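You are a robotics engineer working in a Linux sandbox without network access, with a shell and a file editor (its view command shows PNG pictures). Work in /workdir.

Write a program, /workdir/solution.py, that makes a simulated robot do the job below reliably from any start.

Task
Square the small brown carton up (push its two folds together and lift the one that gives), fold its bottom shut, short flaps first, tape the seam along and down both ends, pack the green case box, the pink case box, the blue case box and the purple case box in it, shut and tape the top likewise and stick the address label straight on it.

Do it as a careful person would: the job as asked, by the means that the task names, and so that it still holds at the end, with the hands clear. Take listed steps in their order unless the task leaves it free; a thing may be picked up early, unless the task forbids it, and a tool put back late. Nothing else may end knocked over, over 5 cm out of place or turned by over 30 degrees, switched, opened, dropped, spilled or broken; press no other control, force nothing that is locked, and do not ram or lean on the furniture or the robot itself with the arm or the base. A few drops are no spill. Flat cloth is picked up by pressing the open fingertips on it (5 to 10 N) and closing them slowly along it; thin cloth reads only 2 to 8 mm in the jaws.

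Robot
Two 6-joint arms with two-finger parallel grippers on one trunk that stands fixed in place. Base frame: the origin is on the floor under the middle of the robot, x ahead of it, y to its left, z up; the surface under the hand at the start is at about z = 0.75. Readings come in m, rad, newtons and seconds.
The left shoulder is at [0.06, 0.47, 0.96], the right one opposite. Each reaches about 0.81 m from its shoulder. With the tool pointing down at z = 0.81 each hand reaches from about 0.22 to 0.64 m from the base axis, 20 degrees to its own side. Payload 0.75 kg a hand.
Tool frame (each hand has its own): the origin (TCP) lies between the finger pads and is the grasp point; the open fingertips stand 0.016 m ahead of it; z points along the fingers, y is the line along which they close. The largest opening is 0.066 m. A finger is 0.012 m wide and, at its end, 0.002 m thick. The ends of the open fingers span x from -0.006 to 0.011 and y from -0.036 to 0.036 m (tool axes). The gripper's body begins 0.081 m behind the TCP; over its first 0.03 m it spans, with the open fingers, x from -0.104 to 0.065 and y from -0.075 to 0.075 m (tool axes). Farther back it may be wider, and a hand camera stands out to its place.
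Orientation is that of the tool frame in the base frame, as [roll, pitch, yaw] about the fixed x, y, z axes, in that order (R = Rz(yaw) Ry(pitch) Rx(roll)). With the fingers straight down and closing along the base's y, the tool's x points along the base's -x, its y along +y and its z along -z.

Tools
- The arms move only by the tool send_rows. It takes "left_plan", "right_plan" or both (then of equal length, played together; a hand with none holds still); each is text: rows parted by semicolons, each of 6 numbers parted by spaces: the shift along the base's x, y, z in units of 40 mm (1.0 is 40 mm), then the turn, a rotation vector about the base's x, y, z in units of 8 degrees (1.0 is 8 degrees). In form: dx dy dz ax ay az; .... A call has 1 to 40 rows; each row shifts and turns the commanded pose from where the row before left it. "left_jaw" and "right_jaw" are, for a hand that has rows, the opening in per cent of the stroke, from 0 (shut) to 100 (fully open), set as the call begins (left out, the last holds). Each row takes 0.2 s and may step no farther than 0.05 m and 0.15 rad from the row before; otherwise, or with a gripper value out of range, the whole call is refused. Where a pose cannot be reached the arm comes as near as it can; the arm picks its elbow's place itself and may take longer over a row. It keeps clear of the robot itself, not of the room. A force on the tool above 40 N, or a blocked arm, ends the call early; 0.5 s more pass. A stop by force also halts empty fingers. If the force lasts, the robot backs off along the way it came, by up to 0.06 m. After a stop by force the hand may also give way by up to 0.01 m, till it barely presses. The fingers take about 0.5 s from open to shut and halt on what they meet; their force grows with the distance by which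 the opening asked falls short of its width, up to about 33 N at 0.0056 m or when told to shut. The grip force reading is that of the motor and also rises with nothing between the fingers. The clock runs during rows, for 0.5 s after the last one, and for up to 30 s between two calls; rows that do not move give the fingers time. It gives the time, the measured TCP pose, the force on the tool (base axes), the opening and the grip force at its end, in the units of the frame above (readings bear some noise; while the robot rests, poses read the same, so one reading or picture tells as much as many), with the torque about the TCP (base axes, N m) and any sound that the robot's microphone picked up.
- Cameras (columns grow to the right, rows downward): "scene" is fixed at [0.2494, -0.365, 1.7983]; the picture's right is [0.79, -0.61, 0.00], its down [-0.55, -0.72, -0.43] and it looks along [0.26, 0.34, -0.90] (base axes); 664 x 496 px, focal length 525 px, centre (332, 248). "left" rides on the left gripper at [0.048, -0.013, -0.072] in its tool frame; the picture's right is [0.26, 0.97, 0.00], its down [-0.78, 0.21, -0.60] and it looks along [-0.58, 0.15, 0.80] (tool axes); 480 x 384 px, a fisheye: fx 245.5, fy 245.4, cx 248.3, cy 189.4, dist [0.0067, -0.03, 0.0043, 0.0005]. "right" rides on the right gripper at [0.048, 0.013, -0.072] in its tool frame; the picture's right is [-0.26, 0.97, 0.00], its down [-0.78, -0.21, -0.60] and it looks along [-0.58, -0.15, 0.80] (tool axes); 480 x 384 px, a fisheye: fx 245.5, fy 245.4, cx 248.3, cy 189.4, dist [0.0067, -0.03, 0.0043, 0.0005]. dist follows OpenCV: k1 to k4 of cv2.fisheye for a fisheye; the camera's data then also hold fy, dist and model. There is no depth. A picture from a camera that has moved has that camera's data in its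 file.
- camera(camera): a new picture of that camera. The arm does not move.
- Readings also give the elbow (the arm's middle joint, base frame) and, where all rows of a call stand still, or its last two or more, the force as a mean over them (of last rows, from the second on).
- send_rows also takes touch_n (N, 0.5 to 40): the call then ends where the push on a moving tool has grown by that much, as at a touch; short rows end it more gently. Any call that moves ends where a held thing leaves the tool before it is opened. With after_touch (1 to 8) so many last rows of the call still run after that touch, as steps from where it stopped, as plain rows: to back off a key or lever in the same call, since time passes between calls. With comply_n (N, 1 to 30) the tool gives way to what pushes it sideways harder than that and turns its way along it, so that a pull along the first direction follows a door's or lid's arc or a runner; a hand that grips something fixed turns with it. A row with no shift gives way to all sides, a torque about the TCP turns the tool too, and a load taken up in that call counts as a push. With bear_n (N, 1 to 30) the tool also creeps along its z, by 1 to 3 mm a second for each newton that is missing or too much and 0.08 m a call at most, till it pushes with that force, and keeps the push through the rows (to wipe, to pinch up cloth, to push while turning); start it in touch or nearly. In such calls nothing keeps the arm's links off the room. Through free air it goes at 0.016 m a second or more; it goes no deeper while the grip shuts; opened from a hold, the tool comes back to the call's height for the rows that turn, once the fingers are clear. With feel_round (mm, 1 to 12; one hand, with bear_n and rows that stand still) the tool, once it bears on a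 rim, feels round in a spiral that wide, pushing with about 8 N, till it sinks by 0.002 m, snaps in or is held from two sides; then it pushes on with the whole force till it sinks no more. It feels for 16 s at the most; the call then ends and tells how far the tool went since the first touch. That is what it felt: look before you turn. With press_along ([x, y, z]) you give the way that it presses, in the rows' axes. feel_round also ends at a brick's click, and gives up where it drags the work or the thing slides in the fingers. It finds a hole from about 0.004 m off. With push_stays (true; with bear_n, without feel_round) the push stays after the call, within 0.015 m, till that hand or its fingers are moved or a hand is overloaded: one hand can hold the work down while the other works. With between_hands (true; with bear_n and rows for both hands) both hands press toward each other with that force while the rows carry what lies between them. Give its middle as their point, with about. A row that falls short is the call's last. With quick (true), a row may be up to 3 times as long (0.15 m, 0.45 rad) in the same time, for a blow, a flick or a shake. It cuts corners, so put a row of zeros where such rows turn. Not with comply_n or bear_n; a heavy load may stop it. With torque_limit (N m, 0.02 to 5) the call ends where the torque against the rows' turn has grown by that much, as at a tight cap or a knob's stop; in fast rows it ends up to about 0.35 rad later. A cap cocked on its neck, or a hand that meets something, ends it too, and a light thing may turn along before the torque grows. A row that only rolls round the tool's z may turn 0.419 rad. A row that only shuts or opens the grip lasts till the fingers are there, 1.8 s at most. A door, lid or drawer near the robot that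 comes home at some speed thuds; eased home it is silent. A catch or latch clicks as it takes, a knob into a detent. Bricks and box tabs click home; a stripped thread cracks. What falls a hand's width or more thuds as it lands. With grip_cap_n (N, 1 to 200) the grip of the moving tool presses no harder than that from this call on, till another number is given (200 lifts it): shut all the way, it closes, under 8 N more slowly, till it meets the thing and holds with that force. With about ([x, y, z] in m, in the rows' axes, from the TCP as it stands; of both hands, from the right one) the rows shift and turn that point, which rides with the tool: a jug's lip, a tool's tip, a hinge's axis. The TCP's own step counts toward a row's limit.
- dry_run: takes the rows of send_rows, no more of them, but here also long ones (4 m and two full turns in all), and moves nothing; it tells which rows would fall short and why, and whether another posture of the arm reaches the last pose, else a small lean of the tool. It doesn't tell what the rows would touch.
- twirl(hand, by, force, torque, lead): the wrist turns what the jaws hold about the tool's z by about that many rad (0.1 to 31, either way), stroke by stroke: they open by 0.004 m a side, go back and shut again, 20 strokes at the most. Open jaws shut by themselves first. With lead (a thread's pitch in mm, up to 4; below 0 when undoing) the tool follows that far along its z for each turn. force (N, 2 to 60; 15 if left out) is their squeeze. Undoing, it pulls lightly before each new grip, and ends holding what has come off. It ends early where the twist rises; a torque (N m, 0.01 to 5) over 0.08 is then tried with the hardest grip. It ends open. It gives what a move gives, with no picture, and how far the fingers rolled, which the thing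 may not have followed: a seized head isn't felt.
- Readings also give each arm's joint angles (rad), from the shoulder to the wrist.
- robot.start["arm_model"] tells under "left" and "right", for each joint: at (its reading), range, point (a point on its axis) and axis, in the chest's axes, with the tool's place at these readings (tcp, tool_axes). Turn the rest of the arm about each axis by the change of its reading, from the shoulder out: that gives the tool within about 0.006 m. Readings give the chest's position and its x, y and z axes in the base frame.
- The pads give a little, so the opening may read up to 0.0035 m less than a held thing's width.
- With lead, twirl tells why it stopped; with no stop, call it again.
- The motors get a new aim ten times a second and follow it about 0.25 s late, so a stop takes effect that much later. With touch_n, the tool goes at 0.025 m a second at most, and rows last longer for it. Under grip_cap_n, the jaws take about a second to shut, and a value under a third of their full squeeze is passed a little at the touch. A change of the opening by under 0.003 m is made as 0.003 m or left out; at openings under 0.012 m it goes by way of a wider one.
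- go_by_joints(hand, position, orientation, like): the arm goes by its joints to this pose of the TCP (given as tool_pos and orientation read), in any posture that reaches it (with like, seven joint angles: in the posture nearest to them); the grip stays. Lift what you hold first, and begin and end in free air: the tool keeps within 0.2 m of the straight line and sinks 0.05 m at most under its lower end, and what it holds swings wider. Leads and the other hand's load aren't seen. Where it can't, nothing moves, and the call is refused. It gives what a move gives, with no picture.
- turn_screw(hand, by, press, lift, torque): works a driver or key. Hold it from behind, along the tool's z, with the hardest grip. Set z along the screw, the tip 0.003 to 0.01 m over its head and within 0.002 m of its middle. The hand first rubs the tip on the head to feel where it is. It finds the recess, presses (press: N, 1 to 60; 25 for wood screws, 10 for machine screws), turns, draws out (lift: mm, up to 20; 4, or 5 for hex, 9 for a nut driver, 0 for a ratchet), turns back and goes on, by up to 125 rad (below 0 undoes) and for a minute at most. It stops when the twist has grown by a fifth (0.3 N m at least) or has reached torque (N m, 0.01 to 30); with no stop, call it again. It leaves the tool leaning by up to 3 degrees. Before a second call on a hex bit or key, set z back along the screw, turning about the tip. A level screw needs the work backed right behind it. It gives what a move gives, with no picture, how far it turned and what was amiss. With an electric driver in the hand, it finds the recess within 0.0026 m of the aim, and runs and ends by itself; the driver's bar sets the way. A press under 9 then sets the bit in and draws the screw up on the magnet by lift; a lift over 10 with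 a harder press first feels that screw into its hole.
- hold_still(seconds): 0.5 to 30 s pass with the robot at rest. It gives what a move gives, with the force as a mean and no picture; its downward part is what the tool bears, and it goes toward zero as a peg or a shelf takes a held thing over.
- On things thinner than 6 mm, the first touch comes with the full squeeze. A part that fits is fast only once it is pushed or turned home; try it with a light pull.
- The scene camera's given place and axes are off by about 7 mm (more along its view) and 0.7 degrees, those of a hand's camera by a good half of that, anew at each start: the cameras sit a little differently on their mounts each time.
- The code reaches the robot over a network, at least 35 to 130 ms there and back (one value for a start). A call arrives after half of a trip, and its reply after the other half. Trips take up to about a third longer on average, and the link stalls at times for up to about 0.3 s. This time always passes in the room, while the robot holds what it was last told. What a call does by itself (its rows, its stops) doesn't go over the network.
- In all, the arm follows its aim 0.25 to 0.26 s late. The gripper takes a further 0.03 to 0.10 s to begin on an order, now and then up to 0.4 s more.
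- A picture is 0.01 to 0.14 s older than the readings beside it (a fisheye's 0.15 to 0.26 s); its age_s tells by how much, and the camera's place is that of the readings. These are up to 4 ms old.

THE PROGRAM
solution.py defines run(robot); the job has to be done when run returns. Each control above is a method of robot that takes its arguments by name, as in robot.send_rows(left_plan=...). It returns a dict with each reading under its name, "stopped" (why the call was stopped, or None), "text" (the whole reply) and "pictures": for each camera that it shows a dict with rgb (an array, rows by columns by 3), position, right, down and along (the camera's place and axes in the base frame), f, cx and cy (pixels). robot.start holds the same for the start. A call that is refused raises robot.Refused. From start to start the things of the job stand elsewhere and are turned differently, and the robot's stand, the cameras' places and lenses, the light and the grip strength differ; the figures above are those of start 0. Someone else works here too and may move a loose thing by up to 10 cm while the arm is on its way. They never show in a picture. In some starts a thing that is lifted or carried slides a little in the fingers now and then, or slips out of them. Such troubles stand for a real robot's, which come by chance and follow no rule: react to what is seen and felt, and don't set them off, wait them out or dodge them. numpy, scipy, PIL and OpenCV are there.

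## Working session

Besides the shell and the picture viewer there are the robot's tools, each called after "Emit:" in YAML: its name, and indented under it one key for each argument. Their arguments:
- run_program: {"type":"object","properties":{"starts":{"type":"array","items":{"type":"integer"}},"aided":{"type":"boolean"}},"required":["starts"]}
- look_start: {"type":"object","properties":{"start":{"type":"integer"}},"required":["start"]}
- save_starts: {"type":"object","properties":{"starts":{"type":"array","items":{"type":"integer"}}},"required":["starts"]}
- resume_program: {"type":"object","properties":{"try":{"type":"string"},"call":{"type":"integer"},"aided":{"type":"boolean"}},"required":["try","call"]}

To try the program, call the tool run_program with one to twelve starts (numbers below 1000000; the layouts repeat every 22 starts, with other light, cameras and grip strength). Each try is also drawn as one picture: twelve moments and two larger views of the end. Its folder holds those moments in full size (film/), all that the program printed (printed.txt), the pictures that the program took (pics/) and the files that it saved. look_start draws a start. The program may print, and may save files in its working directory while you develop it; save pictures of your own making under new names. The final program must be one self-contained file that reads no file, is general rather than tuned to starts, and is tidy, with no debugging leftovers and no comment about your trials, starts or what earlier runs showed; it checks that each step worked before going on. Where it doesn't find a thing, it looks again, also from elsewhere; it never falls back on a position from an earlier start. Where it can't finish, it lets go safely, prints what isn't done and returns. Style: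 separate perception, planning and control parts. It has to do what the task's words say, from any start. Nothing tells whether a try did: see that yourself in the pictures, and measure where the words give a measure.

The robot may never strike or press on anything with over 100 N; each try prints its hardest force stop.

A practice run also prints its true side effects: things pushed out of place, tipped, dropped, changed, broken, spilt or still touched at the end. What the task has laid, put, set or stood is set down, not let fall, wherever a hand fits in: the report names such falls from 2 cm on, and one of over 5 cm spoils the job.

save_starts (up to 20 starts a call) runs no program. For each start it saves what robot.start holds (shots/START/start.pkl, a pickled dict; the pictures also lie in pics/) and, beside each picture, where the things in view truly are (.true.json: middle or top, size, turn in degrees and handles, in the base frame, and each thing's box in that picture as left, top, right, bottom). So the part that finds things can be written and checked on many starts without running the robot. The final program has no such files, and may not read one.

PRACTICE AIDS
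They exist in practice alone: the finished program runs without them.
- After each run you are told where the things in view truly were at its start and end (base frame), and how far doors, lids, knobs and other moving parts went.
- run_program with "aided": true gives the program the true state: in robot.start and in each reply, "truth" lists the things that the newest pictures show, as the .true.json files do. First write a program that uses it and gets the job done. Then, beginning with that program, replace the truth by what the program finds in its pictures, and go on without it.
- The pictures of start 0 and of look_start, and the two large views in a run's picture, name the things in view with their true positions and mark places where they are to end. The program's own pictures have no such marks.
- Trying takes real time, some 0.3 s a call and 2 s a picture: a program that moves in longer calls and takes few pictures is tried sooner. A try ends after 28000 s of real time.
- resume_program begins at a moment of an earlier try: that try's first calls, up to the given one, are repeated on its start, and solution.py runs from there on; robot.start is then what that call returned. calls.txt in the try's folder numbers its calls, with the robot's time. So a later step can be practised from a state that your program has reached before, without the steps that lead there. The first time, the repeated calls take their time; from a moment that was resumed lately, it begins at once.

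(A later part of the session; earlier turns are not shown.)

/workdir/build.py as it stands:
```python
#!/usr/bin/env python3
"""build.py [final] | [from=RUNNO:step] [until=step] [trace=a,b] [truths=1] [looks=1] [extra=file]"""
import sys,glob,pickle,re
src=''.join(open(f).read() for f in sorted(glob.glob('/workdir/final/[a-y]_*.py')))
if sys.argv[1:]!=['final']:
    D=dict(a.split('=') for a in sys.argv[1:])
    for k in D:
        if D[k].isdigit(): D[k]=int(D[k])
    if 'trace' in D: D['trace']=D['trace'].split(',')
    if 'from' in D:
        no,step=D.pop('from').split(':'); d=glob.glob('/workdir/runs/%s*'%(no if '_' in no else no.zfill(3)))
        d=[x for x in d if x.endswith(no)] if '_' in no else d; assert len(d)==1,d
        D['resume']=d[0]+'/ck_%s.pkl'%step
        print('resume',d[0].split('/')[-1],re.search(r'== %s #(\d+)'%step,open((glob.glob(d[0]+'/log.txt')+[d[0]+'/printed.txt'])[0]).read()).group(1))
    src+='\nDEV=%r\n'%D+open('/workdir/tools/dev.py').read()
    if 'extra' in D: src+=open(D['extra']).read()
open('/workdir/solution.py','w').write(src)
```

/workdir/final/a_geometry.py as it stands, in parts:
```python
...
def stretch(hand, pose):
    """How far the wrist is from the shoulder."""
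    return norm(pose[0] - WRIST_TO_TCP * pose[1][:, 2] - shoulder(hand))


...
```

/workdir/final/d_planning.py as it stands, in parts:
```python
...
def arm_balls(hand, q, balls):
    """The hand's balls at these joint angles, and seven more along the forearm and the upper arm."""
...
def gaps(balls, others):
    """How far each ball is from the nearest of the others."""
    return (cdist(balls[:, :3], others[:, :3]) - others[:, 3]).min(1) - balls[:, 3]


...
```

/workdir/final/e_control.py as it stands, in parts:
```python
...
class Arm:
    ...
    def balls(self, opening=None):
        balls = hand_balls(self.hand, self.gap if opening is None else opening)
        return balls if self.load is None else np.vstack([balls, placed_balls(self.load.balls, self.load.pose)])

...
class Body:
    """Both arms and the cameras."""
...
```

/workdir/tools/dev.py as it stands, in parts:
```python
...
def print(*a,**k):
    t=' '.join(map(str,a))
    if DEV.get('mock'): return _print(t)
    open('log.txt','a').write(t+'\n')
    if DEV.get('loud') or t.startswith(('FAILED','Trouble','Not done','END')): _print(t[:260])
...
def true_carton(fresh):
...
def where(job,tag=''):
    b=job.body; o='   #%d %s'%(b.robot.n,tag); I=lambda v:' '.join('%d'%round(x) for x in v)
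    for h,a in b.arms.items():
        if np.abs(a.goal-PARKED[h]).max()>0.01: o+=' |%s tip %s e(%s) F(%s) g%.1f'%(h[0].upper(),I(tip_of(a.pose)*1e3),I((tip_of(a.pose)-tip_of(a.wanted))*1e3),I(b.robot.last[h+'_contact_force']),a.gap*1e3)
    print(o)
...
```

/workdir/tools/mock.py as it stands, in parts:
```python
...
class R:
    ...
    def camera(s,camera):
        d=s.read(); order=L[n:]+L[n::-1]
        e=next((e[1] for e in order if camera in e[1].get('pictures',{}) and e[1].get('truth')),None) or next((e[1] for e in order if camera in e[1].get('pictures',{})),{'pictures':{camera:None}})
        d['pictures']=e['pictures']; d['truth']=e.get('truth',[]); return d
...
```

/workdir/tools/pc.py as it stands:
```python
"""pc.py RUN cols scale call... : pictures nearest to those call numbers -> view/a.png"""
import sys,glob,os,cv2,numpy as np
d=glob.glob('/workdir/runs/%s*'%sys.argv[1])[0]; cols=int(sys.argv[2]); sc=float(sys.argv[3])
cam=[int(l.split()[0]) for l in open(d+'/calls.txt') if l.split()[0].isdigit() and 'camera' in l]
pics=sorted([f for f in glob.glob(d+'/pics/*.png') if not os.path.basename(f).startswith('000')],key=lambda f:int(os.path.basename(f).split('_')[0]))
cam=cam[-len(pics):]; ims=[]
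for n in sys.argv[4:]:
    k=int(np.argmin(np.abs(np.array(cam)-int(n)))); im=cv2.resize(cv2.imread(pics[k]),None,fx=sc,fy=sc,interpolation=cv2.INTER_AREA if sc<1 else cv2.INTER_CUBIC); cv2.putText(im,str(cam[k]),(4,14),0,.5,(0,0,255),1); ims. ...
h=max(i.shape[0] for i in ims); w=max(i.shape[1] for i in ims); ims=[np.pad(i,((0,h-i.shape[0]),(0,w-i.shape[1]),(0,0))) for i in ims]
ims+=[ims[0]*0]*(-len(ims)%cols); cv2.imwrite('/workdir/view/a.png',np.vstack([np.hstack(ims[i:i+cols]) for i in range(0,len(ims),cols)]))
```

```bash
cd /workdir && cat tools/dev.py; grep -n "class Carton" -A135 final/c_things.py
```

```text
# ---------------- development hooks ----------------
import pickle as _pk, os as _os, glob as _gl, traceback as _tb, time as _tm, io as _io
np.set_printoptions(precision=3,suppress=True,linewidth=200)
_print=print
def print(*a,**k):
    t=' '.join(map(str,a))
    if DEV.get('mock'): return _print(t)
    open('log.txt','a').write(t+'\n')
    if DEV.get('loud') or t.startswith(('FAILED','Trouble','Not done','END')): _print(t[:260])
class _Proxy:
    def __init__(s,r,n): s.r=r; s.n=n; s.start=r.start; s.Refused=r.Refused; s.truth={}; s.fresh=[]; s.last=r.start; s.pics=0
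    def __getattr__(s,k):
        f=getattr(s.r,k)
        def call(**a):
            s.n+=1; r=f(**a)
            if 'time_s' in r: s.last=r
            if r.get('truth') is not None and k=='camera':
                t=r['truth']; s.fresh=t['things'] if isinstance(t,dict) else t; s.truth.update({x['name']:x for x in s.fresh})
            if r.get('stopped'): print('  #%d STOP %s'%(s.n,str(r['stopped'])[:90]))
            if r.get('heard') and DEV.get('heard',1): print('  #%d heard %s'%(s.n,r['heard']))
            return r
        return call
class _P(_pk.Pickler):
    def persistent_id(s,o):
        if isinstance(o,_Proxy): return 'robot'
        if isinstance(o,View): return 'none'
        if isinstance(o,type) and globals().get(o.__name__) is o: return 'class '+o.__name__
class _U(_pk.Unpickler):
    def persistent_load(s,k): return s.robot if k=='robot' else None if k=='none' else globals()[k[6:]]
def true_carton(fresh):
    T={t['name'][19:]:t for t in fresh if 'carton' in t['name']}; A=[];B=[]
    for n,t in T.items():
        if n.endswith('flap') and 'pivot' in t:
            s,e=n.split()[:2]; e=1 if e=='top' else -1
            A.append({'front':(0,-.085,.0505*e),'back':(0,.085,.0505*e),'left':(.12,0,.047*e),'right':(-.12,0,.047*e)}[s]); B.append(t['pivot'])
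    th=[T[k]['now'] for k in ('left wall','right wall') if k in T]+[180-T[k]['now'] for k in ('back wall',) if k in T]
    fl=lambda e:' '.join('%.0f'%T[k]['now'] if k in T else '?' for k in ['%s %s flap'%(s,e) for s in ('left','front','right','back')])
    o='th %s bot %s top %s'%(th[:1],fl('bottom'),fl('top'))
    if len(A)>2 and th:
        A=np.array(A); A[:,0]-=A[:,1]*cos(th[0]); A[:,1]*=sin(th[0]); B=np.array(B); R=Rotation.align_vectors(B-B.mean(0),A-A.mean(0))[0].as_matrix(); c=B.mean(0)-R@A.mean(0)
        o='%s yaw %.1f t %s '%(np.round(c*1e3).astype(int),math.degrees(math.atan2(-R[0,0],R[1,0])),np.round(R[:,2],2))+o
    elif '' in T: o='front %s yaw %s tilt %s '%(T['']['centre'],T['']['yaw']+90,T['']['tilt'])+(o if th else '')
    return o
def report(job,tag='',shoot=True,things=True):
    p=job.body.robot; w=job.world
    if DEV.get('mock'): return
    if shoot: p.camera(camera='scene')
    if 'carton' in w:
        c=Carton(w['carton']); print('   %s est %s yaw %.1f roll %.0f sh %.1f up %s'%(tag,np.round(c.middle*1e3).astype(int),c.yaw,c.roll,c.shear,np.round(c.upper).astype(int)))
    if p.fresh:
        print('   %s tru %s'%(tag,true_carton(p.fresh)))
        T={t['name']:t for t in p.fresh}; o=[]
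        for n in COLOURS:
            t=T.get(n+' case box')
            if t and n in w: e=w[n][:3]-t['centre']; o.append('%s %.0f %.0f %.0f'%(n[:2],*e[:2]*1e3,wrap(w[n][3]-t['yaw'],180)))
        if things and o: print('   box err',' | '.join(o))
def where(job,tag=''):
    b=job.body; o='   #%d %s'%(b.robot.n,tag); I=lambda v:' '.join('%d'%round(x) for x in v)
    for h,a in b.arms.items():
        if np.abs(a.goal-PARKED[h]).max()>0.01: o+=' |%s tip %s e(%s) F(%s) g%.1f'%(h[0].upper(),I(tip_of(a.pose)*1e3),I((tip_of(a.pose)-tip_of(a.wanted))*1e3),I(b.robot.last[h+'_contact_force']),a.gap*1e3)
    print(o)
def _wrap_moves(job):
    if not DEV.get('trace'): return
    for fn in ('move','settle'):
        def make(f,fn):
            def g(self,*a,**k):
                import sys; fr=sys._getframe(1)
                try: return f(self,*a,**k)
                finally:
                    if job.tracing and fr.f_code.co_name not in ('travel','look_from'):
                        where(job,'%s:%d%s'%(fr.f_code.co_name,fr.f_lineno,fn[0]*(fn!='move')))
                        if DEV.get('truths') and fn=='move' and not DEV.get('mock'):
                            self.robot.camera(camera=DEV['truths'] if DEV['truths']!=1 else 'scene'); t=true_carton(self.robot.fresh)
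                            if t!=getattr(job,'_t',''): print('        ',t)
                            job._t=t
            return g
        setattr(Body,fn,make(getattr(Body,fn),fn))
def _wrap_looks(job):
    f=Scout.look
    def g(self,camera,sought=None):
        v=f(self,camera,sought)
        if DEV.get('looks') or any(x is False and (camera=='scene' or n in (sought,'carton')) for n,x in v.items()): print('   #%d look %s'%(self.body.robot.n,camera),' '.join(n[:3]+{True:'+',False:'!',None:'?'}[x] for n,x in v.items() if DEV.get('looks') or x is False))
        if DEV.get('keep',1) and self.view is not None:
            _pk.dump(({**self.world.__dict__,'rim':None},self.view.given,self.view.fix,camera,{h:a.reading for h,a in self.body.arms.items()}),open('look%03d.pkl'%self.body.robot.n,'wb'))
            img=np.ascontiguousarray(self.view.rgb[...,::-1]); sh=Shape.joined([self.world.shape(n) for n in self.world.things]); e=Edges(self.view,sh,self.view.fix)
            if len(e.panel):
                for p in self.view.project(e.points(sh)): cv2.circle(img,tuple(np.round(p*8).astype(int)),6,(0,0,255),-1,cv2.LINE_AA,3)
            cv2.imwrite('look%03d.jpg'%self.body.robot.n,img)
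        return v
    Scout.look=g
def upgrade(job):
    w=job.world; job.boxes.packed=set(getattr(job.boxes,'packed',())); job.boxes.slots=job.boxes.slots[len(job.boxes.slots)+len(job.boxes.packed)-4:]
    if w.wall==NEAREST_WALL: w.wall=(w['gun'] if 'gun' in w else job.taping.gun_place)[1]-WALL_BEYOND_GUN
    for c in COLOURS:
        if c in w and len(w.things[c][0])==6: w.things[c]=(np.r_[w.things[c][0],.054],w.things[c][1])
    job.taping.taped=set(getattr(job.taping,'taped',())); job.taping.sealed=set(getattr(job.taping,'sealed',()))
    job.labelling.__dict__.setdefault('laid',getattr(job.labelling,'stuck',False))
    l=job.body.arms['right'].load
    if l is not None and l.name=='gun': l.shape=GUN; l.rest=Taping._raised(job.taping.gripped_at)
class _End(BaseException): pass
def run(robot):
    proxy=_Proxy(robot,0); job=Job(proxy)
    if DEV.get('resume'):
        u=_U(open(DEV['resume'],'rb')); u.robot=proxy; proxy.n,name,state=u.load()
        for k,v in state.items():
            if k not in ('attempt','tracing'):
                if k in job.__dict__ and hasattr(v,'__dict__'): v.__dict__.update({a:b for a,b in job.__dict__[k].__dict__.items() if a not in v.__dict__})
                job.__dict__[k]=v
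        upgrade(job)
        if DEV.get('fresh',1): job.tries.clear()
    job.tracing=False; _wrap_moves(job); _wrap_looks(job); plain=Job.attempt; seen=collections.Counter()
    if 'dev_setup' in globals(): dev_setup(job)
    def attempt(self,name,step):
        if name in ('box down','park'): return plain(self,name,step)
        key=name.replace(' ','_'); job.tracing=any(k==key or k==name.split()[-1]==name.replace('top ','').replace('bottom ','') for k in DEV.get('trace') or ()); t0=_tm.process_time()
        if 'dev_'+key in globals(): step=lambda:globals()['dev_'+key](job)
        def told():
            try: step()
            except Exception as e:
                tb=_tb.extract_tb(e.__traceback__); at=' < '.join('%s:%d'%(f.name,f.lineno) for f in tb[:0:-1][:4])
                if not isinstance(e,(Trouble,proxy.Refused)) or DEV.get('mock'): print('FAILED',name,'#%d'%proxy.n,repr(e),at); raise _End
                print('   at #%d'%proxy.n,at); where(job); job.tracing=False; report(job,things=0); job.troubles=getattr(job,'troubles',0)+1
                if job.troubles>DEV.get('troubles',5): print('FAILED',name,'#%d'%proxy.n,repr(e)); raise _End
                raise
        plain(self,name,told); seen[key]+=1; tag=key+str(seen[key])*(seen[key]>1)
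        if not DEV.get('mock'):
            job.tracing=False
            if not job.upset: report(job,things=DEV.get('boxes',0))
            _P(open('ck_%s.pkl'%tag,'wb')).dump((proxy.n,name,{k:v for k,v in job.__dict__.items() if k!='troubles'}))
            print('== %s #%d t%.0f'%(tag,proxy.n,proxy.last['time_s']))
        if DEV.get('until') in (tag,key.split('_')[-1]*(not key.startswith('slide'))): raise _End
    Job.attempt=attempt
    try: job.work(); DEV.get('mock') or print('END #%d t%.0f skew %s'%(proxy.n,proxy.last['time_s'],job.labelling.skew and round(job.labelling.skew,1)))
    except _End: pass
    return job

_tape_on=tape_on
def tape_on(view,carton,face):
    r=_tape_on(view,carton,face); DEV.get('mock') or print('   tape',view.camera,face,None if r is None else round(float(r),3)); return r
_check_load=Skill.check_load
def _cl(self,hand,*a,**k):
    l=self.arms[hand].load; p=l and l.pose; r=_check_load(self,hand,*a,**k)
    if l and (l.name=='label' or DEV.get('loads')): print('   held',l.name,a[:1],r,np.round((inverse(l.pose)[0]-inverse(p)[0])*1e3),np.round(np.degrees(rotvec(p[1].T@l.pose[1])),1))
    return r
Skill.check_load=_cl
_box_inside=box_inside
def box_inside(view,carton,colour):
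    r=_box_inside(view,carton,colour); print('   inside',colour,r); return r
_recognise=World.recognise
def _rec(self,views,states,spread):
    k,c=_recognise(self,views,states,spread)
    if k: print('   recognised',k,len(views),np.round(c[k].numbers[:10],2))
    return k,c
World.recognise=_rec
20:class Carton:
21-    """The carton, from x, y, lift, yaw, roll, shear and the angles of its four upper and four lower flaps.
22-
23-    At roll 0 it stands on an end, its long way along the yawed y axis. At roll -90 it lies on a long wall with
24-    the 'upper' flaps toward the robot. Shear is 0 when it is square and -88 when it is flat. A flap is at 0 in
25-    line with its wall and at 90 when shut. The lowest point is `lift` above the table."""
26-
27-    def __init__(self, numbers):
28-        self.numbers = np.array(numbers, float)
29-        x, y, lift, self.yaw, self.roll, self.shear = self.numbers[:6]
30-        self.upper, self.lower = self.numbers[6:10], self.numbers[10:]
31-        self.along, self.near, self.up = (rz(self.yaw) @ ry(self.roll) @ np.column_stack([Y, -X, Z])).T
32-        side, end = self.along, self.near * cos(self.shear) - self.along * sin(self.shear)
33-        end_out = self.along * cos(self.shear) + self.near * sin(self.shear)
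34-        walls = np.array([side * HALF_LENGTH, end * HALF_WIDTH, -side * HALF_LENGTH, -end * HALF_WIDTH])
35-        out, halves = np.array([end_out, self.near, -end_out, -self.near]), np.roll(walls, -1, 0)
36-        rims = np.array([[SHORT_RIM], [LONG_RIM]] * 2) * self.up
37-        panels = [np.stack([walls - halves - rims + out * CARD / 2, 2 * halves, 2 * rims], 1)]
38-        halves = halves * (1 - 0.003 / np.linalg.norm(halves, axis=1, keepdims=True))
39-        for way, angles in ((1, self.upper), (-1, self.lower)):
40-            c, s = np.cos(np.radians(angles))[:, None], np.sin(np.radians(angles))[:, None]
41-            corner = walls - halves + way * rims + (out * c + way * self.up * s) * CARD / 2
42-            panels.append(np.stack([corner, 2 * halves, FLAP * (way * self.up * c - out * s)], 1))
43-        shape = Shape(np.concatenate(panels), ['card'] * 12, [CARD] * 12)
44-        heights = shape.panels[:, :, 2]
45-        lowest = (heights[:, 0] + np.minimum(heights[:, 1:], 0).sum(1) - np.abs(shape.normals[:, 2]) * CARD / 2).min()
46-        self.middle = np.array([x, y, TABLE + lift - lowest])
47-        self.shape = shape.placed(self.middle, np.eye(3))
48-        self.hinges, self.out = self.middle + walls + rims, out
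49-
50-    @property
51-    def is_flat(self):
52-        return self.shear < -80
53-
54-    def at(self, along, near, up):
55-        return self.middle + self.along * along + self.near * near + self.up * up
56-
57-    def on_flap(self, flap, angle, radius, gap=0.0):
58-        """The point over the middle of an upper flap's outer face, were it at that angle, and the face's normal."""
59-        normal = self.out[flap] * cos(angle) + self.up * sin(angle)
60-        outward = self.up * cos(angle) - self.out[flap] * sin(angle)
61-        return self.hinges[flap] + radius * outward + (CARD + gap) * normal, normal
62-
63-    def but(self, **changes):
64-        """The same carton with some of its numbers changed."""
65-        numbers = self.numbers.copy()
66-        for name, value in changes.items():
67-            numbers[CARTON_NUMBERS[name]] = value
68-        return Carton(numbers)
69-
70-    def turned_over(self):
71-        return self.but(roll=0, shear=-self.shear, upper=self.lower[[0, 3, 2, 1]], lower=self.upper[[0, 3, 2, 1]])
72-
73-    def after_mishap(self):
74-        """This state, and the others in which a step that went wrong may have left it."""
75-        states = [self]
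76-        if self.numbers[6:].max() < 20:
77-            states += [self.but(roll=-90, shear=shear) for shear in (-88, -70, -50, -25, 0)]
78-            states.append(self.but(roll=0, shear=0))
79-        for shut in (self, self.turned_over()):
80-            if shut.upper.min() > 85 and shut.lower.max() < 20:
81-                states += [shut.but(roll=roll) for roll in (0, -90, 90)] + [shut.turned_over()]
82-        if not self.roll:
83-            states += [self.but(upper=(short, near, short, far)) for short, near, far in FOLDS]
84-        return states
85-
86-
87-def carton_doubt(**doubts):
88-    doubt = np.zeros(14)
89-    for name, value in doubts.items():
90-        doubt[CARTON_NUMBERS[name]] = value
91-    return doubt
92-
93-
94-def carton_shape(numbers):
95-    return Carton(numbers).shape
96-
97-
98-def rigid_pose(numbers):
99-    """The pose of a rigid thing, from x, y, z, yaw, pitch and roll."""
100-    return np.array(numbers[:3]), rz(numbers[3]) @ ry(numbers[4]) @ rx(numbers[5])
101-
102-
103-def rigid_numbers(pose):
104-    return np.r_[pose[0], Rotation.from_matrix(pose[1]).as_euler('ZYX', degrees=True)]
105-
106-
107-def rigid(shape):
108-    return lambda numbers: shape.placed(*rigid_pose(numbers))
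109-
110-
111-def box_size(width):
112-    """A box's frame has x along its length; its seventh number is its width, which tells what side it lies on."""
113-    return np.array([BOX[0], width, BOX[1] + BOX[2] - width])
114-
115-
116-def box_shape(colour, numbers):
117-    return Shape.block((0, 0, 0), box_size(numbers[6]), colour).placed(*rigid_pose(numbers))
118-
119-
120-def resting_box(x, y, yaw, width, pitch=0):
121-    """The numbers of a box on the table; at pitch 90 it stands on end."""
122-    return np.array([x, y, TABLE + box_size(width)[0 if pitch else 2] / 2, yaw, pitch, 0, width])
123-
124-
125-# The tape gun's frame has its origin in the roller; the handle lies along -x, and the tape runs under -y.
126-GUN_ROLL = np.array([-0.105, 0.0595, 0.0])
127-GUN_HANDLE = np.array([-0.230, 0.034, 0.0])
128-GUN_HEIGHT = TABLE + 0.029
129-GUN = Shape.joined([Shape.drum(GUN_ROLL, 0.054, 0.048, 'tape', 18), Shape.drum(GUN_ROLL, 0.038, 0.050, 'red'),
130-                    Shape.block(GUN_HANDLE, (0.127, 0.019, 0.029), 'red'),
131-                    Shape.drum((0, 0, 0), 0.0115, 0.052, 'dark', 8)])
132-LABEL_SHAPE = Shape([([*-LABEL / 2, 0], LABEL[0] * X, LABEL[1] * Y)], ['white'], [0])
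133-FEEDER = Shape.joined([Shape.block((0.0045, 0, 0.0368), (0.107, 0.118, 0.0736), 'slate'),
134-                       LABEL_SHAPE.placed(LABEL_ON_FEEDER, np.eye(3))])
135-BUILD = {'carton': carton_shape, 'gun': rigid(GUN), 'feeder': rigid(FEEDER),
136-         **{colour: functools.partial(box_shape, colour) for colour in COLOURS}}
137-
138-
139-def hanging_label():
140-    """The label as it droops from the fingers that pinch its end."""
141-    strips = [ry(slope) @ X * LABEL[0] / 6 for slope in (16, 24, 30, 36, 40, 43)]
142-    first = np.array([*-LABEL / 2, 0]) + (X - unit(strips[0])) * PINCH_DEPTH
143-    panels = [(first + sum(strips[:k]), strip, LABEL[1] * Y) for k, strip in enumerate(strips)]
144-    return Shape(panels, ['white'] * 6, [0] * 6)
145-
146-
147-def fit_held(view, shape, pose, pivot, doubt, backdrop=None):
148-    """The pose of a held thing as a hand's camera shows it, or None. It may have shifted and turned about the
149-    pivot as far as `doubt` tells (both in its own frame); most of all it may have swung about its y.
150-    A backdrop is a shape whose place is known, against which the view is set right."""
151-    def moved(numbers):
152-        axes = turn(np.radians(numbers[3:]))
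153-        return pose[0] + pose[1] @ (pivot + numbers[:3] - axes @ pivot), pose[1] @ axes
154-
155-    models = {'held': (lambda numbers: shape.placed(*moved(numbers)), np.zeros(6), np.arange(6))}
```

```bash
cd /workdir && cat > exp/split.py <<'EOF'

def dev_setup(job):
    f=Body.move
    def g(self,speed=0.06,spin=30,jaws=None,rest=0,grip=None,**ways):
        if job.tracing and len(ways)==2 and all(isinstance(w,list) and len(w)>=9 for w in ways.values()):
            for k in range(len(ways['left'])):
                f(self,speed,spin,left=ways['left'][k],right=ways['right'][k])
                L,R=self.arms['left'],self.arms['right']
                a,b=arm_balls('left',L.joints,L.balls()),arm_balls('right',R.joints,R.balls())
                g_=gaps(b,a); where(job,'k%d'%k)
                print('      qR',np.round(R.joints,2),'M',self.robot.last['right_moment'],'gap %.1f ball %d'%(g_.min()*1e3,g_.argmin()), 'stretch %.3f'%stretch('right',R.pose))
                if k>=6: self.robot.camera(camera='scene'); self.robot.camera(camera='right'); self.robot.camera(camera='left')
            return
        return f(self,speed,spin,jaws,rest,grip,**ways)
    Body.move=g
    ap=Body.approach
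    def ap2(self,hand,*a,**k):
        r=ap(self,hand,*a,**k); print('   chosen',hand,r); return r
    Body.approach=ap2
EOF
./build.py from=141_start121:bottom_fork until=bottom_long trace=bottom_long,recover loud=1 extra=exp/split.py
```

```text
resume 141_start121 251
```

Emit:
resume_program:
  try: "141_start121"
  call: 251

```text
start 121: the program ran to its end; ended at 541 s after 40 calls; force stops 0; side effects: none; picture: runs/142_start121/film.png
truly, at the start (base frame, m): small brown carton middle [0.437, -0.079, 0.752], turned -72.0 degrees; green case box middle [0.424, 0.128, 0.769], turned 76.0 degrees; small brown carton inside top [0.394, -0.092, 0.838], turned -72.0 degrees; pink case box middle [0.428, 0.249, 0.769], turned 7.0 degrees; blue case box middle [0.56, 0.272, 0.769], turned -70.0 degrees; purple case box middle [0.692, -0.267, 0.769], turned 123.0 degrees; address label middle [0.609, 0.129, 0.825], turned -113.0 degrees; small brown carton left bottom flap middle [0.341, -0.072, 0.759], turned to 0.0 degrees (shut 90.0, open 0.0); small brown carton front bottom flap middle [0.348, -0.107, 0.752], turned to 0.0 degrees (shut 90.0, open 0.0); small brown carton left wall middle [0.426, -0.045, 0.759], turned to 2.0 degrees (shut 90.0, open 0.0); small brown carton back bottom flap middle [0.399, -0.269, 0.762], turned to 0.0 degrees (shut 90.0, open 0.0); small brown carton left top flap middle [0.512, -0.018, 0.759], turned to 0.0 degrees (shut 90.0, open 0.0); small brown carton front top flap middle [0.526, -0.05, 0.752], turned to 0.0 degrees (shut 90.0, open 0.0); small brown carton back wall middle [0.488, -0.241, 0.762], turned to 178.0 degrees (shut 90.0, open 0.0); label feeder middle [0.633, 0.119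, 0.787], turned -113.0 degrees; small brown carton back top flap middle [0.578, -0.212, 0.762], turned to 0.0 degrees (shut 90.0, open 0.0)
truly, at the end (base frame, m): small brown carton middle [0.321, -0.102, 0.886], turned -95.0 degrees; green case box middle [0.541, 0.563, 0.769], turned -169.0 degrees; small brown carton inside top [0.407, -0.109, 0.931], turned -95.0 degrees; pink case box middle [0.47, 0.441, 0.769], turned -4.0 degrees; blue case box middle [0.401, 0.561, 0.769], turned 15.0 degrees; purple case box middle [0.331, 0.443, 0.769], turned -6.0 degrees; address label middle [0.609, 0.129, 0.825], turned -113.0 degrees; small brown carton right bottom flap middle [0.4, -0.187, 0.935], turned to 88.0 degrees (shut 90.0, open 0.0); small brown carton left bottom flap middle [0.415, -0.03, 0.935], turned to 88.0 degrees (shut 90.0, open 0.0); small brown carton front bottom flap middle [0.355, -0.105, 0.963], turned to 53.2 degrees (shut 90.0, open 0.0); small brown carton right wall middle [0.397, -0.23, 0.886], turned to 90.6 degrees (shut 90.0, open 0.0); small brown carton left wall middle [0.418, 0.013, 0.886], turned to 90.6 degrees (shut 90.0, open 0.0); small brown carton back bottom flap middle [0.46, -0.112, 0.963], turned to 53.2 degrees (shut 90.0, open 0.0); small brown carton right top flap middle [0.397, -0.23, 0.797], turned to -0.0 degrees (shut 90.0, open 0.0); small brown carton back wall middle [0.494, -0.115, 0.886], turned to 89.4 degrees (shut 90.0, open 0.0); small brown carton left top flap middle [0.418, 0.013, 0.797], turned to 0.3 degrees (shut 90.0, open 0.0)
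truly, parts that move: small brown carton left bottom flap turns from 90 (shut) to 0 (open) degrees: 0 at the start, 0 to 136.2 on the way, 88 at the end; small brown carton front bottom flap turns from 90 (shut) to 0 (open) degrees: 0 at the start, 0 to 90.3 on the way, 53.2 at the end; small brown carton left wall turns from 90 (shut) to 0 (open) degrees: 2 at the start, 2 to 135 on the way, 90.6 at the end; small brown carton back bottom flap turns from 90 (shut) to 0 (open) degrees: 0 at the start, -3.8 to 90.3 on the way, 53.2 at the end; small brown carton left top flap turns from 90 (shut) to 0 (open) degrees: 0 at the start, 0 to 0.3 on the way, 0.3 at the end; small brown carton front top flap turns from 90 (shut) to 0 (open) degrees: 0 at the start, -0.1 to 6.4 on the way, 1.7 at the end; small brown carton back wall turns from 90 (shut) to 0 (open) degrees: 178 at the start, 45 to 178 on the way, 89.4 at the end; small brown carton back top flap turns from 90 (shut) to 0 (open) degrees: 0 at the start, -4.7 to 1.7 on the way, -4.7 at the end
tip 380 -103 939 e(0 -2 -3) F(-2 -3 19) g0.0 |R tip 458 -122 982 e(3 -2 7) F(16 2 7) g0.0
   #262 k4 |L tip 380 -103 939 e(0 -2 -3) F(-2 -3 19) g0.0 |R tip 458 -122 982 e(3 -2 7) F(16 2 7) g0.0
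      qR [ 0.41  0.46  1.37  0.88  1.27 -1.69] M [-0.07, -0.03, 0.14] gap 85.3 ball 22 stretch 0.505
   #263 g:3091 |L tip 380 -103 939 e(0 -2 -3) F(-2 0 16) g0.0 |R tip 451 -121 975 e(2 -1 7) F(14 3 6) g0.0
   #263 k5 |L tip 380 -103 939 e(0 -2 -3) F(-2 0 16) g0.0 |R tip 451 -121 975 e(2 -1 7) F(14 3 6) g0.0
      qR [ 0.42  0.45  1.41  0.89  1.25 -1.7 ] M [-0.08, -0.01, 0.15] gap 75.9 ball 22 stretch 0.498
   #264 g:3091 |L tip 379 -104 939 e(-1 -3 -3) F(-1 -2 19) g0.0 |R tip 444 -120 967 e(1 -1 7) F(14 3 6) g0.0
   #264 k6 |L tip 379 -104 939 e(-1 -3 -3) F(-1 -2 19) g0.0 |R tip 444 -120 967 e(1 -1 7) F(14 3 6) g0.0
      qR [ 0.43  0.44  1.45  0.9   1.23 -1.73] M [-0.05, 0.02, 0.14] gap 67.9 ball 22 stretch 0.490
   #268 g:3091 |L tip 380 -103 939 e(0 -2 -3) F(2 -6 18) g0.0 |R tip 440 -120 954 e(0 -1 3) F(2 0 10) g0.0
   #268 k7 |L tip 380 -103 939 e(0 -2 -3) F(2 -6 18) g0.0 |R tip 440 -120 954 e(0 -1 3) F(2 0 10) g0.0
      qR [ 0.43  0.45  1.48  0.91  1.21 -1.75] M [-0.05, 0.13, 0.18] gap 59.0 ball 22 stretch 0.485
   #272 g:3091 |L tip 380 -104 938 e(0 -3 -4) F(-3 7 18) g0.0 |R tip 438 -117 946 e(-1 1 5) F(2 0 12) g0.0
   #272 k8 |L tip 380 -104 938 e(0 -3 -4) F(-3 7 18) g0.0 |R tip 438 -117 946 e(-1 1 5) F(2 0 12) g0.0
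      qR [ 0.44  0.46  1.5   0.92  1.19 -1.77] M [-0.04, 0.08, 0.22] gap 55.1 ball 22 stretch 0.482
   #276 g:3091 |L tip 380 -104 939 e(0 -3 -2) F(2 -7 3) g0.0 |R tip 438 -116 946 e(-1 3 4) F(3 1 17) g0.0
   #276 k9 |L tip 380 -104 939 e(0 -3 -2) F(2 -7 3) g0.0 |R tip 438 -116 946 e(-1 3 4) F(3 1 17) g0.0
      qR [ 0.44  0.46  1.5   0.93  1.19 -1.78] M [-0.05, 0.07, 0.2] gap 53.6 ball 22 stretch 0.481
   #281 g:3098 |L tip 347 -98 993 e(2 0 -3) F(3 -8 -3) g0.0 |R tip 471 -121 998 e(-2 0 3) F(-11 -4 -2) g0.0
   #282 g:3098 |R tip 472 -121 999 e(-1 0 3) F(-8 -2 1) g0.0
   #283 g:3098
   #285 g:3098 |L tip 326 51 1078 e(0 2 2) F(-6 8 -5) g65.8
   chosen left [0, 0]
   #286 g:3098 |L tip 325 49 1080 e(0 1 4) F(-5 8 -4) g65.8
   #288 g:3098 |L tip 326 49 1081 e(0 0 5) F(-4 6 -3) g65.8 |R tip 327 -273 1075 e(1 -1 -1) F(0 1 3) g65.8
   chosen right [0, 0]
   #289 g:3098 |L tip 326 49 1081 e(0 0 5) F(-3 6 -2) g65.8 |R tip 328 -272 1074 e(2 0 -2) F(0 -1 4) g65.8
    est [ 407 -111  886] yaw -5.1 roll 0 sh 1.0 up [88 53 88 53]
== bottom_long #291 t538
```

```bash
cd /workdir && cut -c1-200 runs/142_start121/log.txt | head -40; python3 tools/pc.py 142_start121 3 0.9 265 266 267 273 274 275 277 278 279
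```

```text
   #252 g:3098 |L tip 327 -94 1002 e(0 2 1) F(-3 10 -1) g0.0 |R tip 329 -271 1074 e(0 -1 -2) F(-1 -1 2) g65.8
   chosen left [45, 42, 70]
   #253 g:3098 |L tip 329 -96 1005 e(1 1 3) F(-3 9 -2) g0.0 |R tip 530 -125 994 e(1 1 3) F(2 0 4) g0.0
   chosen right [20, 42, 0]
   #255 g:3098 |L tip 336 -96 996 e(-2 1 2) F(-6 11 -2) g0.0 |R tip 518 -125 991 e(2 0 0) F(17 6 2) g0.0
   #256 long_flaps:2359s |L tip 338 -98 995 e(0 0 1) F(-6 11 -2) g0.0 |R tip 516 -124 990 e(0 0 -1) F(17 6 1) g0.0
   #257 g:3098 |L tip 380 -104 939 e(0 -3 -2) F(-1 -5 19) g0.0 |R tip 496 -123 992 e(-1 0 0) F(15 4 -1) g0.0
   #258 g:3091 |L tip 381 -103 940 e(1 -2 -2) F(-2 -5 16) g0.0 |R tip 488 -122 991 e(-1 0 0) F(18 4 1) g0.0
   #258 k0 |L tip 381 -103 940 e(1 -2 -2) F(-2 -5 16) g0.0 |R tip 488 -122 991 e(-1 0 0) F(18 4 1) g0.0
      qR [ 0.39  0.57  1.16  0.85  1.38 -1.61] M [-0.15, 0.15, 0.17] gap 114.3 ball 22 stretch 0.538
   #259 g:3091 |L tip 381 -103 938 e(1 -2 -4) F(-6 0 18) g0.0 |R tip 483 -123 989 e(3 -1 0) F(22 6 2) g0.0
   #259 k1 |L tip 381 -103 938 e(1 -2 -4) F(-6 0 18) g0.0 |R tip 483 -123 989 e(3 -1 0) F(22 6 2) g0.0
      qR [ 0.39  0.54  1.21  0.85  1.35 -1.62] M [-0.12, 0.04, 0.1] gap 109.4 ball 22 stretch 0.530
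   #260 g:3091 |L tip 380 -103 939 e(0 -2 -3) F(-9 4 21) g0.0 |R tip 474 -123 987 e(3 -1 0) F(20 5 2) g0.0
   #260 k2 |L tip 380 -103 939 e(0 -2 -3) F(-9 4 21) g0.0 |R tip 474 -123 987 e(3 -1 0) F(20 5 2) g0.0
      qR [ 0.4   0.51  1.27  0.86  1.32 -1.65] M [-0.09, -0.03, 0.11] gap 100.9 ball 22 stretch 0.521
   #261 g:3091 |L tip 379 -103 939 e(0 -3 -3) F(-3 -3 16) g0.0 |R tip 465 -122 987 e(2 -1 5) F(18 4 4) g0.0
   #261 k3 |L tip 379 -103 939 e(0 -3 -3) F(-3 -3 16) g0.0 |R tip 465 -122 987 e(2 -1 5) F(18 4 4) g0.0
      qR [ 0.41  0.48  1.32  0.87  1.3  -1.66] M [-0.11, 0.01, 0.14] gap 93.3 ball 22 stretch 0.513
   #262 g:3091 |L tip 380 -103 939 e(0 -2 -3) F(-2 -3 19) g0.0 |R tip 458 -122 982 e(3 -2 7) F(16 2 7) g0.0
   #262 k4 |L tip 380 -103 939 e(0 -2 -3) F(-2 -3 19) g0.0 |R tip 458 -122 982 e(3 -2 7) F(16 2 7) g0.0
      qR [ 0.41  0.46  1.37  0.88  1.27 -1.69] M [-0.07, -0.03, 0.14] gap 85.3 ball 22 stretch 0.505
   #263 g:3091 |L tip 380 -103 939 e(0 -2 -3) F(-2 0 16) g0.0 |R tip 451 -121 975 e(2 -1 7) F(14 3 6) g0.0
   #263 k5 |L tip 380 -103 939 e(0 -2 -3) F(-2 0 16) g0.0 |R tip 451 -121 975 e(2 -1 7) F(14 3 6) g0.0
      qR [ 0.42  0.45  1.41  0.89  1.25 -1.7 ] M [-0.08, -0.01, 0.15] gap 75.9 ball 22 stretch 0.498
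   #264 g:3091 |L tip 379 -104 939 e(-1 -3 -3) F(-1 -2 19) g0.0 |R tip 444 -120 967 e(1 -1 7) F(14 3 6) g0.0
   #264 k6 |L tip 379 -104 939 e(-1 -3 -3) F(-1 -2 19) g0.0 |R tip 444 -120 967 e(1 -1 7) F(14 3 6) g0.0
      qR [ 0.43  0.44  1.45  0.9   1.23 -1.73] M [-0.05, 0.02, 0.14] gap 67.9 ball 22 stretch 0.490
   #268 g:3091 |L tip 380 -103 939 e(0 -2 -3) F(2 -6 18) g0.0 |R tip 440 -120 954 e(0 -1 3) F(2 0 10) g0.0
   #268 k7 |L tip 380 -103 939 e(0 -2 -3) F(2 -6 18) g0.0 |R tip 440 -120 954 e(0 -1 3) F(2 0 10) g0.0
      qR [ 0.43  0.45  1.48  0.91  1.21 -1.75] M [-0.05, 0.13, 0.18] gap 59.0 ball 22 stretch 0.485
   #272 g:3091 |L tip 380 -104 938 e(0 -3 -4) F(-3 7 18) g0.0 |R tip 438 -117 946 e(-1 1 5) F(2 0 12) g0.0
   #272 k8 |L tip 380 -104 938 e(0 -3 -4) F(-3 7 18) g0.0 |R tip 438 -117 946 e(-1 1 5) F(2 0 12) g0.0
      qR [ 0.44  0.46  1.5   0.92  1.19 -1.77] M [-0.04, 0.08, 0.22] gap 55.1 ball 22 stretch 0.482
   #276 g:3091 |L tip 380 -104 939 e(0 -3 -2) F(2 -7 3) g0.0 |R tip 438 -116 946 e(-1 3 4) F(3 1 17) g0.0
   #276 k9 |L tip 380 -104 939 e(0 -3 -2) F(2 -7 3) g0.0 |R tip 438 -116 946 e(-1 3 4) F(3 1 17) g0.0
      qR [ 0.44  0.46  1.5   0.93  1.19 -1.78] M [-0.05, 0.07, 0.2] gap 53.6 ball 22 stretch 0.481
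   #281 g:3098 |L tip 347 -98 993 e(2 0 -3) F(3 -8 -3) g0.0 |R tip 471 -121 998 e(-2 0 3) F(-11 -4 -2) g0.0
   #282 g:3098 |R tip 472 -121 999 e(-1 0 3) F(-8 -2 1) g0.0
   #283 g:3098
```

View /workdir/view/a.png

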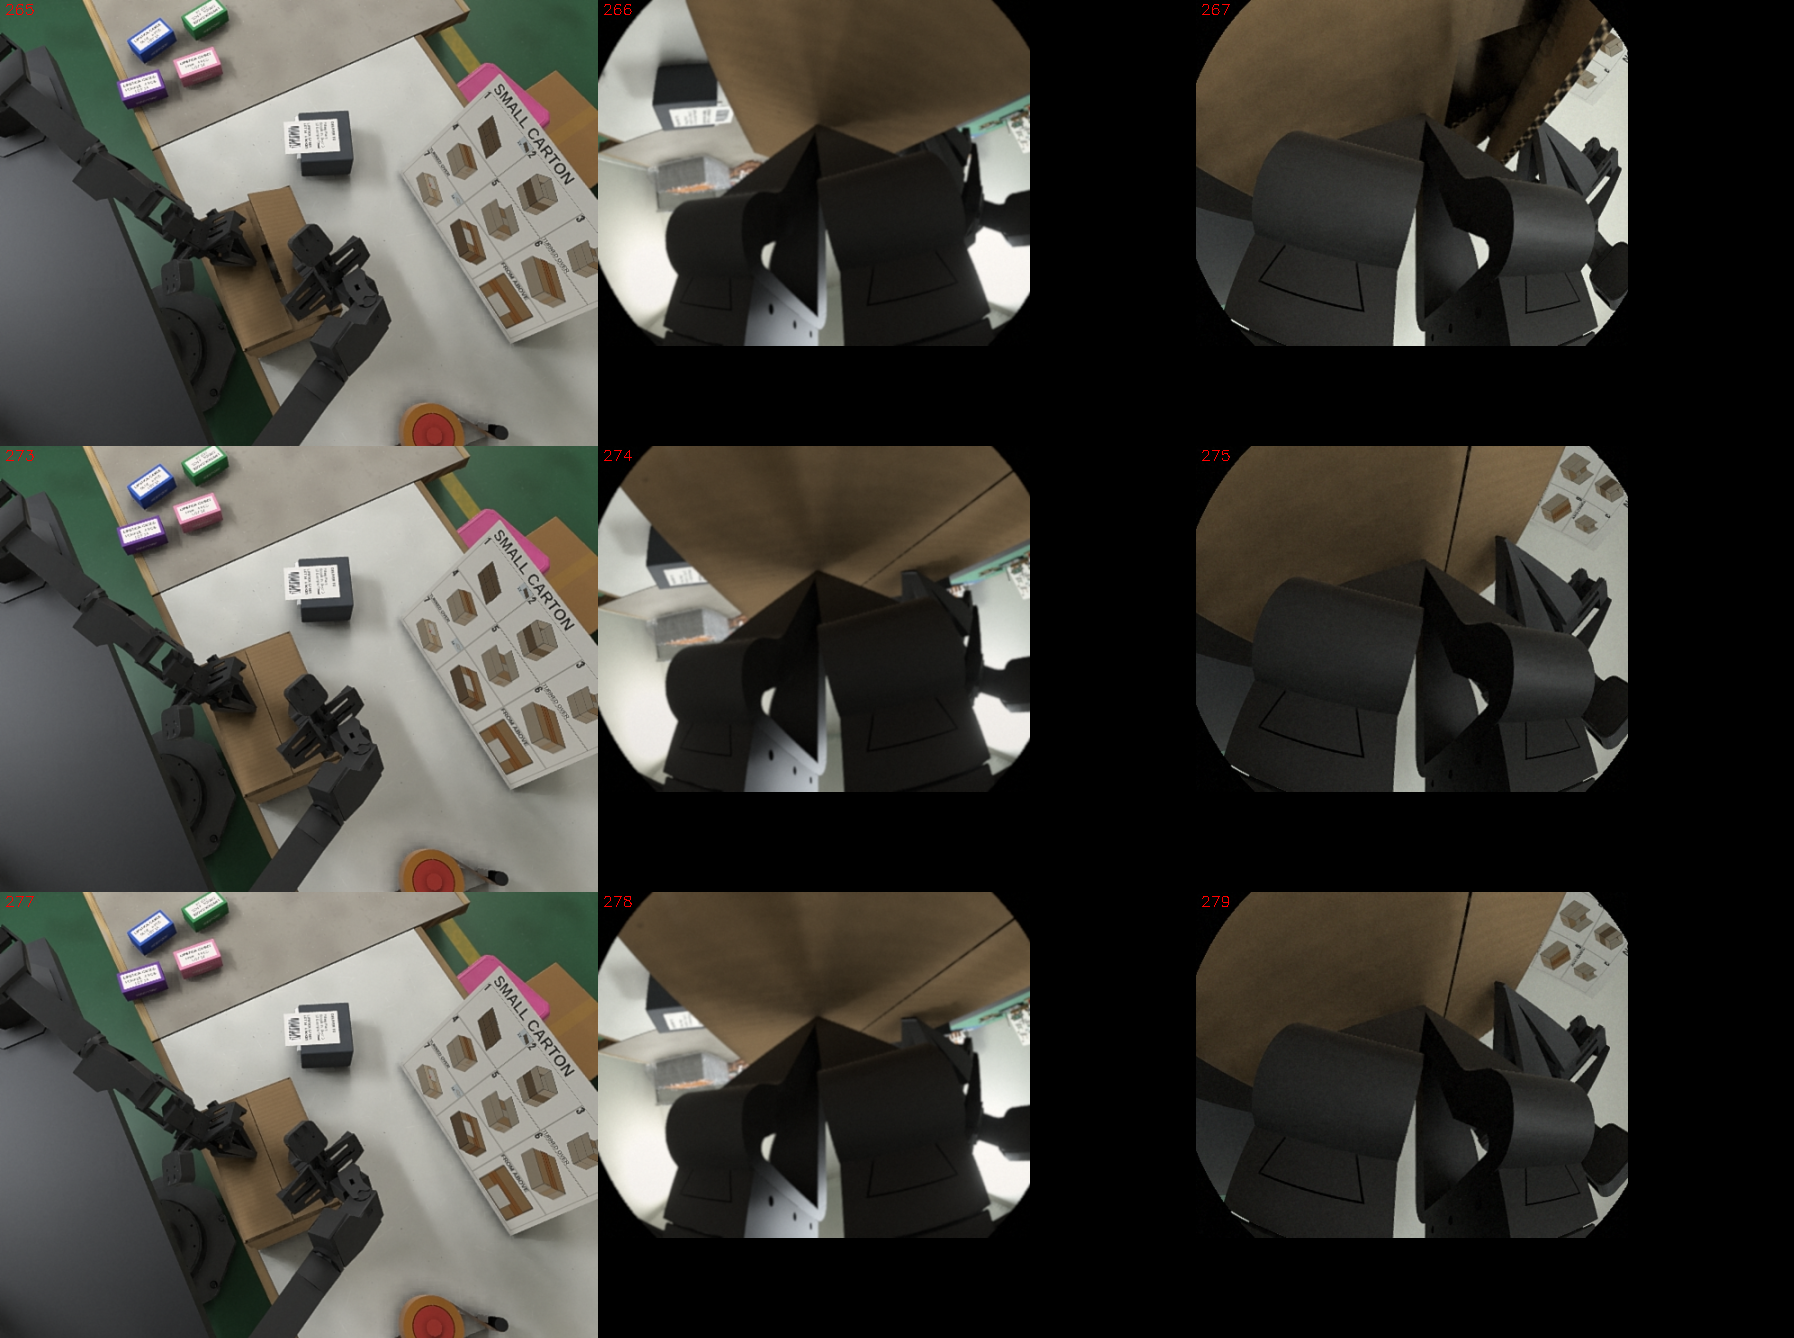

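```bash
cd /workdir && cat > exp/shots.py <<'EOF'

def dev_setup(job):
    p=job.body.robot
    def snap(tag):
        p.camera(camera='scene'); print('   ',p.n,tag,true_carton(p.fresh)); where(job)
    snap('begin')
    f=Body._send
    def g(self,*a,**k):
        try: return f(self,*a,**k)
        finally:
            if p.n<290: snap('send')
    Body._send=g
EOF
./build.py from=141_start121:bottom_long until=recover loud=1 extra=exp/shots.py
```

```text
resume 141_start121 259
```

Emit:
resume_program:
  try: "141_start121"
  call: 259
  aided: true

```text
start 121: the program ran to its end; ended at 544 s after 34 calls; force stops 1, the hardest at 41 N; side effects: order carton right bottom is still touched; picture: runs/143_start121/film.png
truly, at the start (base frame, m): small brown carton middle [0.437, -0.079, 0.752], turned -72.0 degrees; green case box middle [0.424, 0.128, 0.769], turned 76.0 degrees; small brown carton inside top [0.394, -0.092, 0.838], turned -72.0 degrees; pink case box middle [0.428, 0.249, 0.769], turned 7.0 degrees; blue case box middle [0.56, 0.272, 0.769], turned -70.0 degrees; purple case box middle [0.692, -0.267, 0.769], turned 123.0 degrees; address label middle [0.609, 0.129, 0.825], turned -113.0 degrees; small brown carton left bottom flap middle [0.341, -0.072, 0.759], turned to 0.0 degrees (shut 90.0, open 0.0); small brown carton front bottom flap middle [0.348, -0.107, 0.752], turned to 0.0 degrees (shut 90.0, open 0.0); small brown carton left wall middle [0.426, -0.045, 0.759], turned to 2.0 degrees (shut 90.0, open 0.0); small brown carton back bottom flap middle [0.399, -0.269, 0.762], turned to 0.0 degrees (shut 90.0, open 0.0); small brown carton left top flap middle [0.512, -0.018, 0.759], turned to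 0.0 degrees (shut 90.0, open 0.0); small brown carton front top flap middle [0.526, -0.05, 0.752], turned to 0.0 degrees (shut 90.0, open 0.0); small brown carton back wall middle [0.488, -0.241, 0.762], turned to 178.0 degrees (shut 90.0, open 0.0); label feeder middle [0.633, 0.119, 0.787], turned -113.0 degrees; small brown carton back top flap middle [0.578, -0.212, 0.762], turned to 0.0 degrees (shut 90.0, open 0.0)
truly, at the end (base frame, m): small brown carton middle [0.259, -0.116, 0.742], turned -90.0 degrees; green case box middle [0.541, 0.563, 0.769], turned -169.0 degrees; pink case box middle [0.47, 0.441, 0.769], turned -4.0 degrees; blue case box middle [0.401, 0.561, 0.769], turned 15.0 degrees; purple case box middle [0.331, 0.443, 0.769], turned -6.0 degrees; address label middle [0.609, 0.129, 0.825], turned -113.0 degrees; small brown carton right top flap middle [0.319, -0.24, 0.852], turned to 0.0 degrees (shut 90.0, open 0.0); small brown carton right wall middle [0.233, -0.24, 0.825], turned to 88.4 degrees (shut 90.0, open 0.0); small brown carton back top flap middle [0.295, -0.12, 0.936], turned to -0.5 degrees (shut 90.0, open 0.0)
truly, parts that move: small brown carton left bottom flap turns from 90 (shut) to 0 (open) degrees: 0 at the start, 0 to 90 on the way, 88.6 at the end; small brown carton front bottom flap turns from 90 (shut) to 0 (open) degrees: 0 at the start, 0 to 90.3 on the way, 49.3 at the end; small brown carton left wall turns from 90 (shut) to 0 (open) degrees: 2 at the start, 2 to 91 on the way, 88.4 at the end; small brown carton back bottom flap turns from 90 (shut) to 0 (open) degrees: 0 at the start, 0 to 22.1 on the way, 5.9 at the end; small brown carton left top flap turns from 90 (shut) to 0 (open) degrees: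 0 at the start, 0 to 0.3 on the way, 0.2 at the end; small brown carton front top flap turns from 90 (shut) to 0 (open) degrees: 0 at the start, 0 to 8.9 on the way, 0.8 at the end; small brown carton back wall turns from 90 (shut) to 0 (open) degrees: 178 at the start, 89 to 178 on the way, 91.6 at the end; small brown carton back top flap turns from 90 (shut) to 0 (open) degrees: 0 at the start, -1.9 to 1.1 on the way, -0.5 at the end
] th [90.3] bot 90 90 90 22 top 0 9 ? ?
   #262  |L tip 381 -101 934 e(0 0 0) F(1 -1 1) g0.0 |R tip 450 -121 973 e(0 0 0) F(-3 -1 0) g0.0
    264 send [ 375 -104  887] yaw -6.1 t [ 0.    0.01 -1.  ] th [91.0] bot 89 79 89 20 top 0 6 ? ?
   #264  |L tip 384 -105 957 e(3 -4 23) F(0 4 -4) g13.7 |R tip 450 -121 974 e(0 0 0) F(-1 -1 2) g0.0
    266 send [ 374 -102  887] yaw -6.3 t [ 0.  0. -1.] th [89.4] bot 88 51 87 20 top ? 4 -0 ?
   #266  |L tip 361 -82 1008 e(0 -4 17) F(5 -12 0) g14.0 |R tip 449 -120 974 e(-1 0 1) F(-1 -2 1) g0.0
    268 send [ 375 -102  887] yaw -6.5 t [-0.  0. -1.] th [89.5] bot 88 51 87 20 top ? 4 -0 ?
   #268  |L tip 361 -82 1008 e(0 -3 17) F(5 -12 -1) g14.0 |R tip 450 -121 974 e(0 0 1) F(-1 -2 1) g0.0
    270 send [ 368 -100  888] yaw -6.4 t [ 0.02  0.02 -1.  ] th [89.3] bot 88 51 87 17 top ? 1 -0 ?
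   #270  |L tip 361 -81 1007 e(-1 -3 16) F(4 -10 -1) g14.0 |R tip 450 -119 978 e(0 2 3) F(-2 -1 -3) g14.0
    272 send [ 419 -120  921] yaw 4.3 t [ 0.57 -0.02 -0.82] th [89.3] bot 88 51 87 8 top 0 ? ? -1
   #272  |L tip 361 -81 1007 e(-1 -2 16) F(5 -9 -2) g14.0 |R tip 450 -118 1043 e(0 2 9) F(2 1 -6) g14.0
    274 send [ 233 -118  825] yaw 0.2 t [0.95 0.   0.31] th [88.4] bot 89 ? 87 ? top 0 1 0 -0
   #274  |R tip 450 -119 1050 e(0 2 16) F(4 0 -3) g14.0
    277 send front [0.259, -0.116, 0.742] yaw 0.0 tilt 18 th [88.4] bot ? ? ? ? top ? ? 0 -0
   #277 
   recognised 8 1 [ 0.31 -0.12  0.   10.1   0.   -2.98 89.15 91.71 90.01 90.08]
    281 send [ 233 -118  825] yaw 0.5 t [0.95 0.01 0.31] th [88.4] bot 89 49 87 6 top 0 1 ? -0
   #281  |L tip 227 42 1077 e(1 4 1) F(-2 8 -4) g66.1
    283 send [ 233 -118  825] yaw 0.5 t [0.95 0.01 0.31] th [88.4] bot 89 49 87 6 top 0 1 ? -0
   #283  |L tip 226 41 1077 e(0 2 1) F(-2 9 -4) g66.1
   #284 look left gun! car!
    286 send [ 232 -118  825] yaw 0.5 t [0.95 0.01 0.31] th [88.4] bot 89 ? 87 6 top 0 ? 0 -0
   #286  |L tip 226 40 1078 e(0 1 2) F(-2 6 -2) g66.1 |R tip 226 -282 1076 e(1 0 0) F(6 3 5) g65.8
    288 send [ 232 -118  825] yaw 0.5 t [0.95 0.01 0.31] th [88.4] bot 89 ? 87 6 top 0 ? 0 -0
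   #288  |L tip 226 40 1079 e(0 1 2) F(-2 6 -2) g66.1 |R tip 225 -281 1076 e(0 1 0) F(5 2 5) g65.8
   #289 look right gre! blu! car! pur!
   recognised 8 3 [ 0.3  -0.12  0.    1.63  0.    4.28 88.2  92.16 89.84 92.76]
   #292 look scene car!
    est [ 295 -124  886] yaw 1.6 roll 0 sh 4.3 up [88 92 90 93]
    tru front [0.259, -0.116, 0.742] yaw 0.0 tilt 18 th [88.4] bot ? ? ? ? top ? ? 0 -0
== recover #293 t543
```

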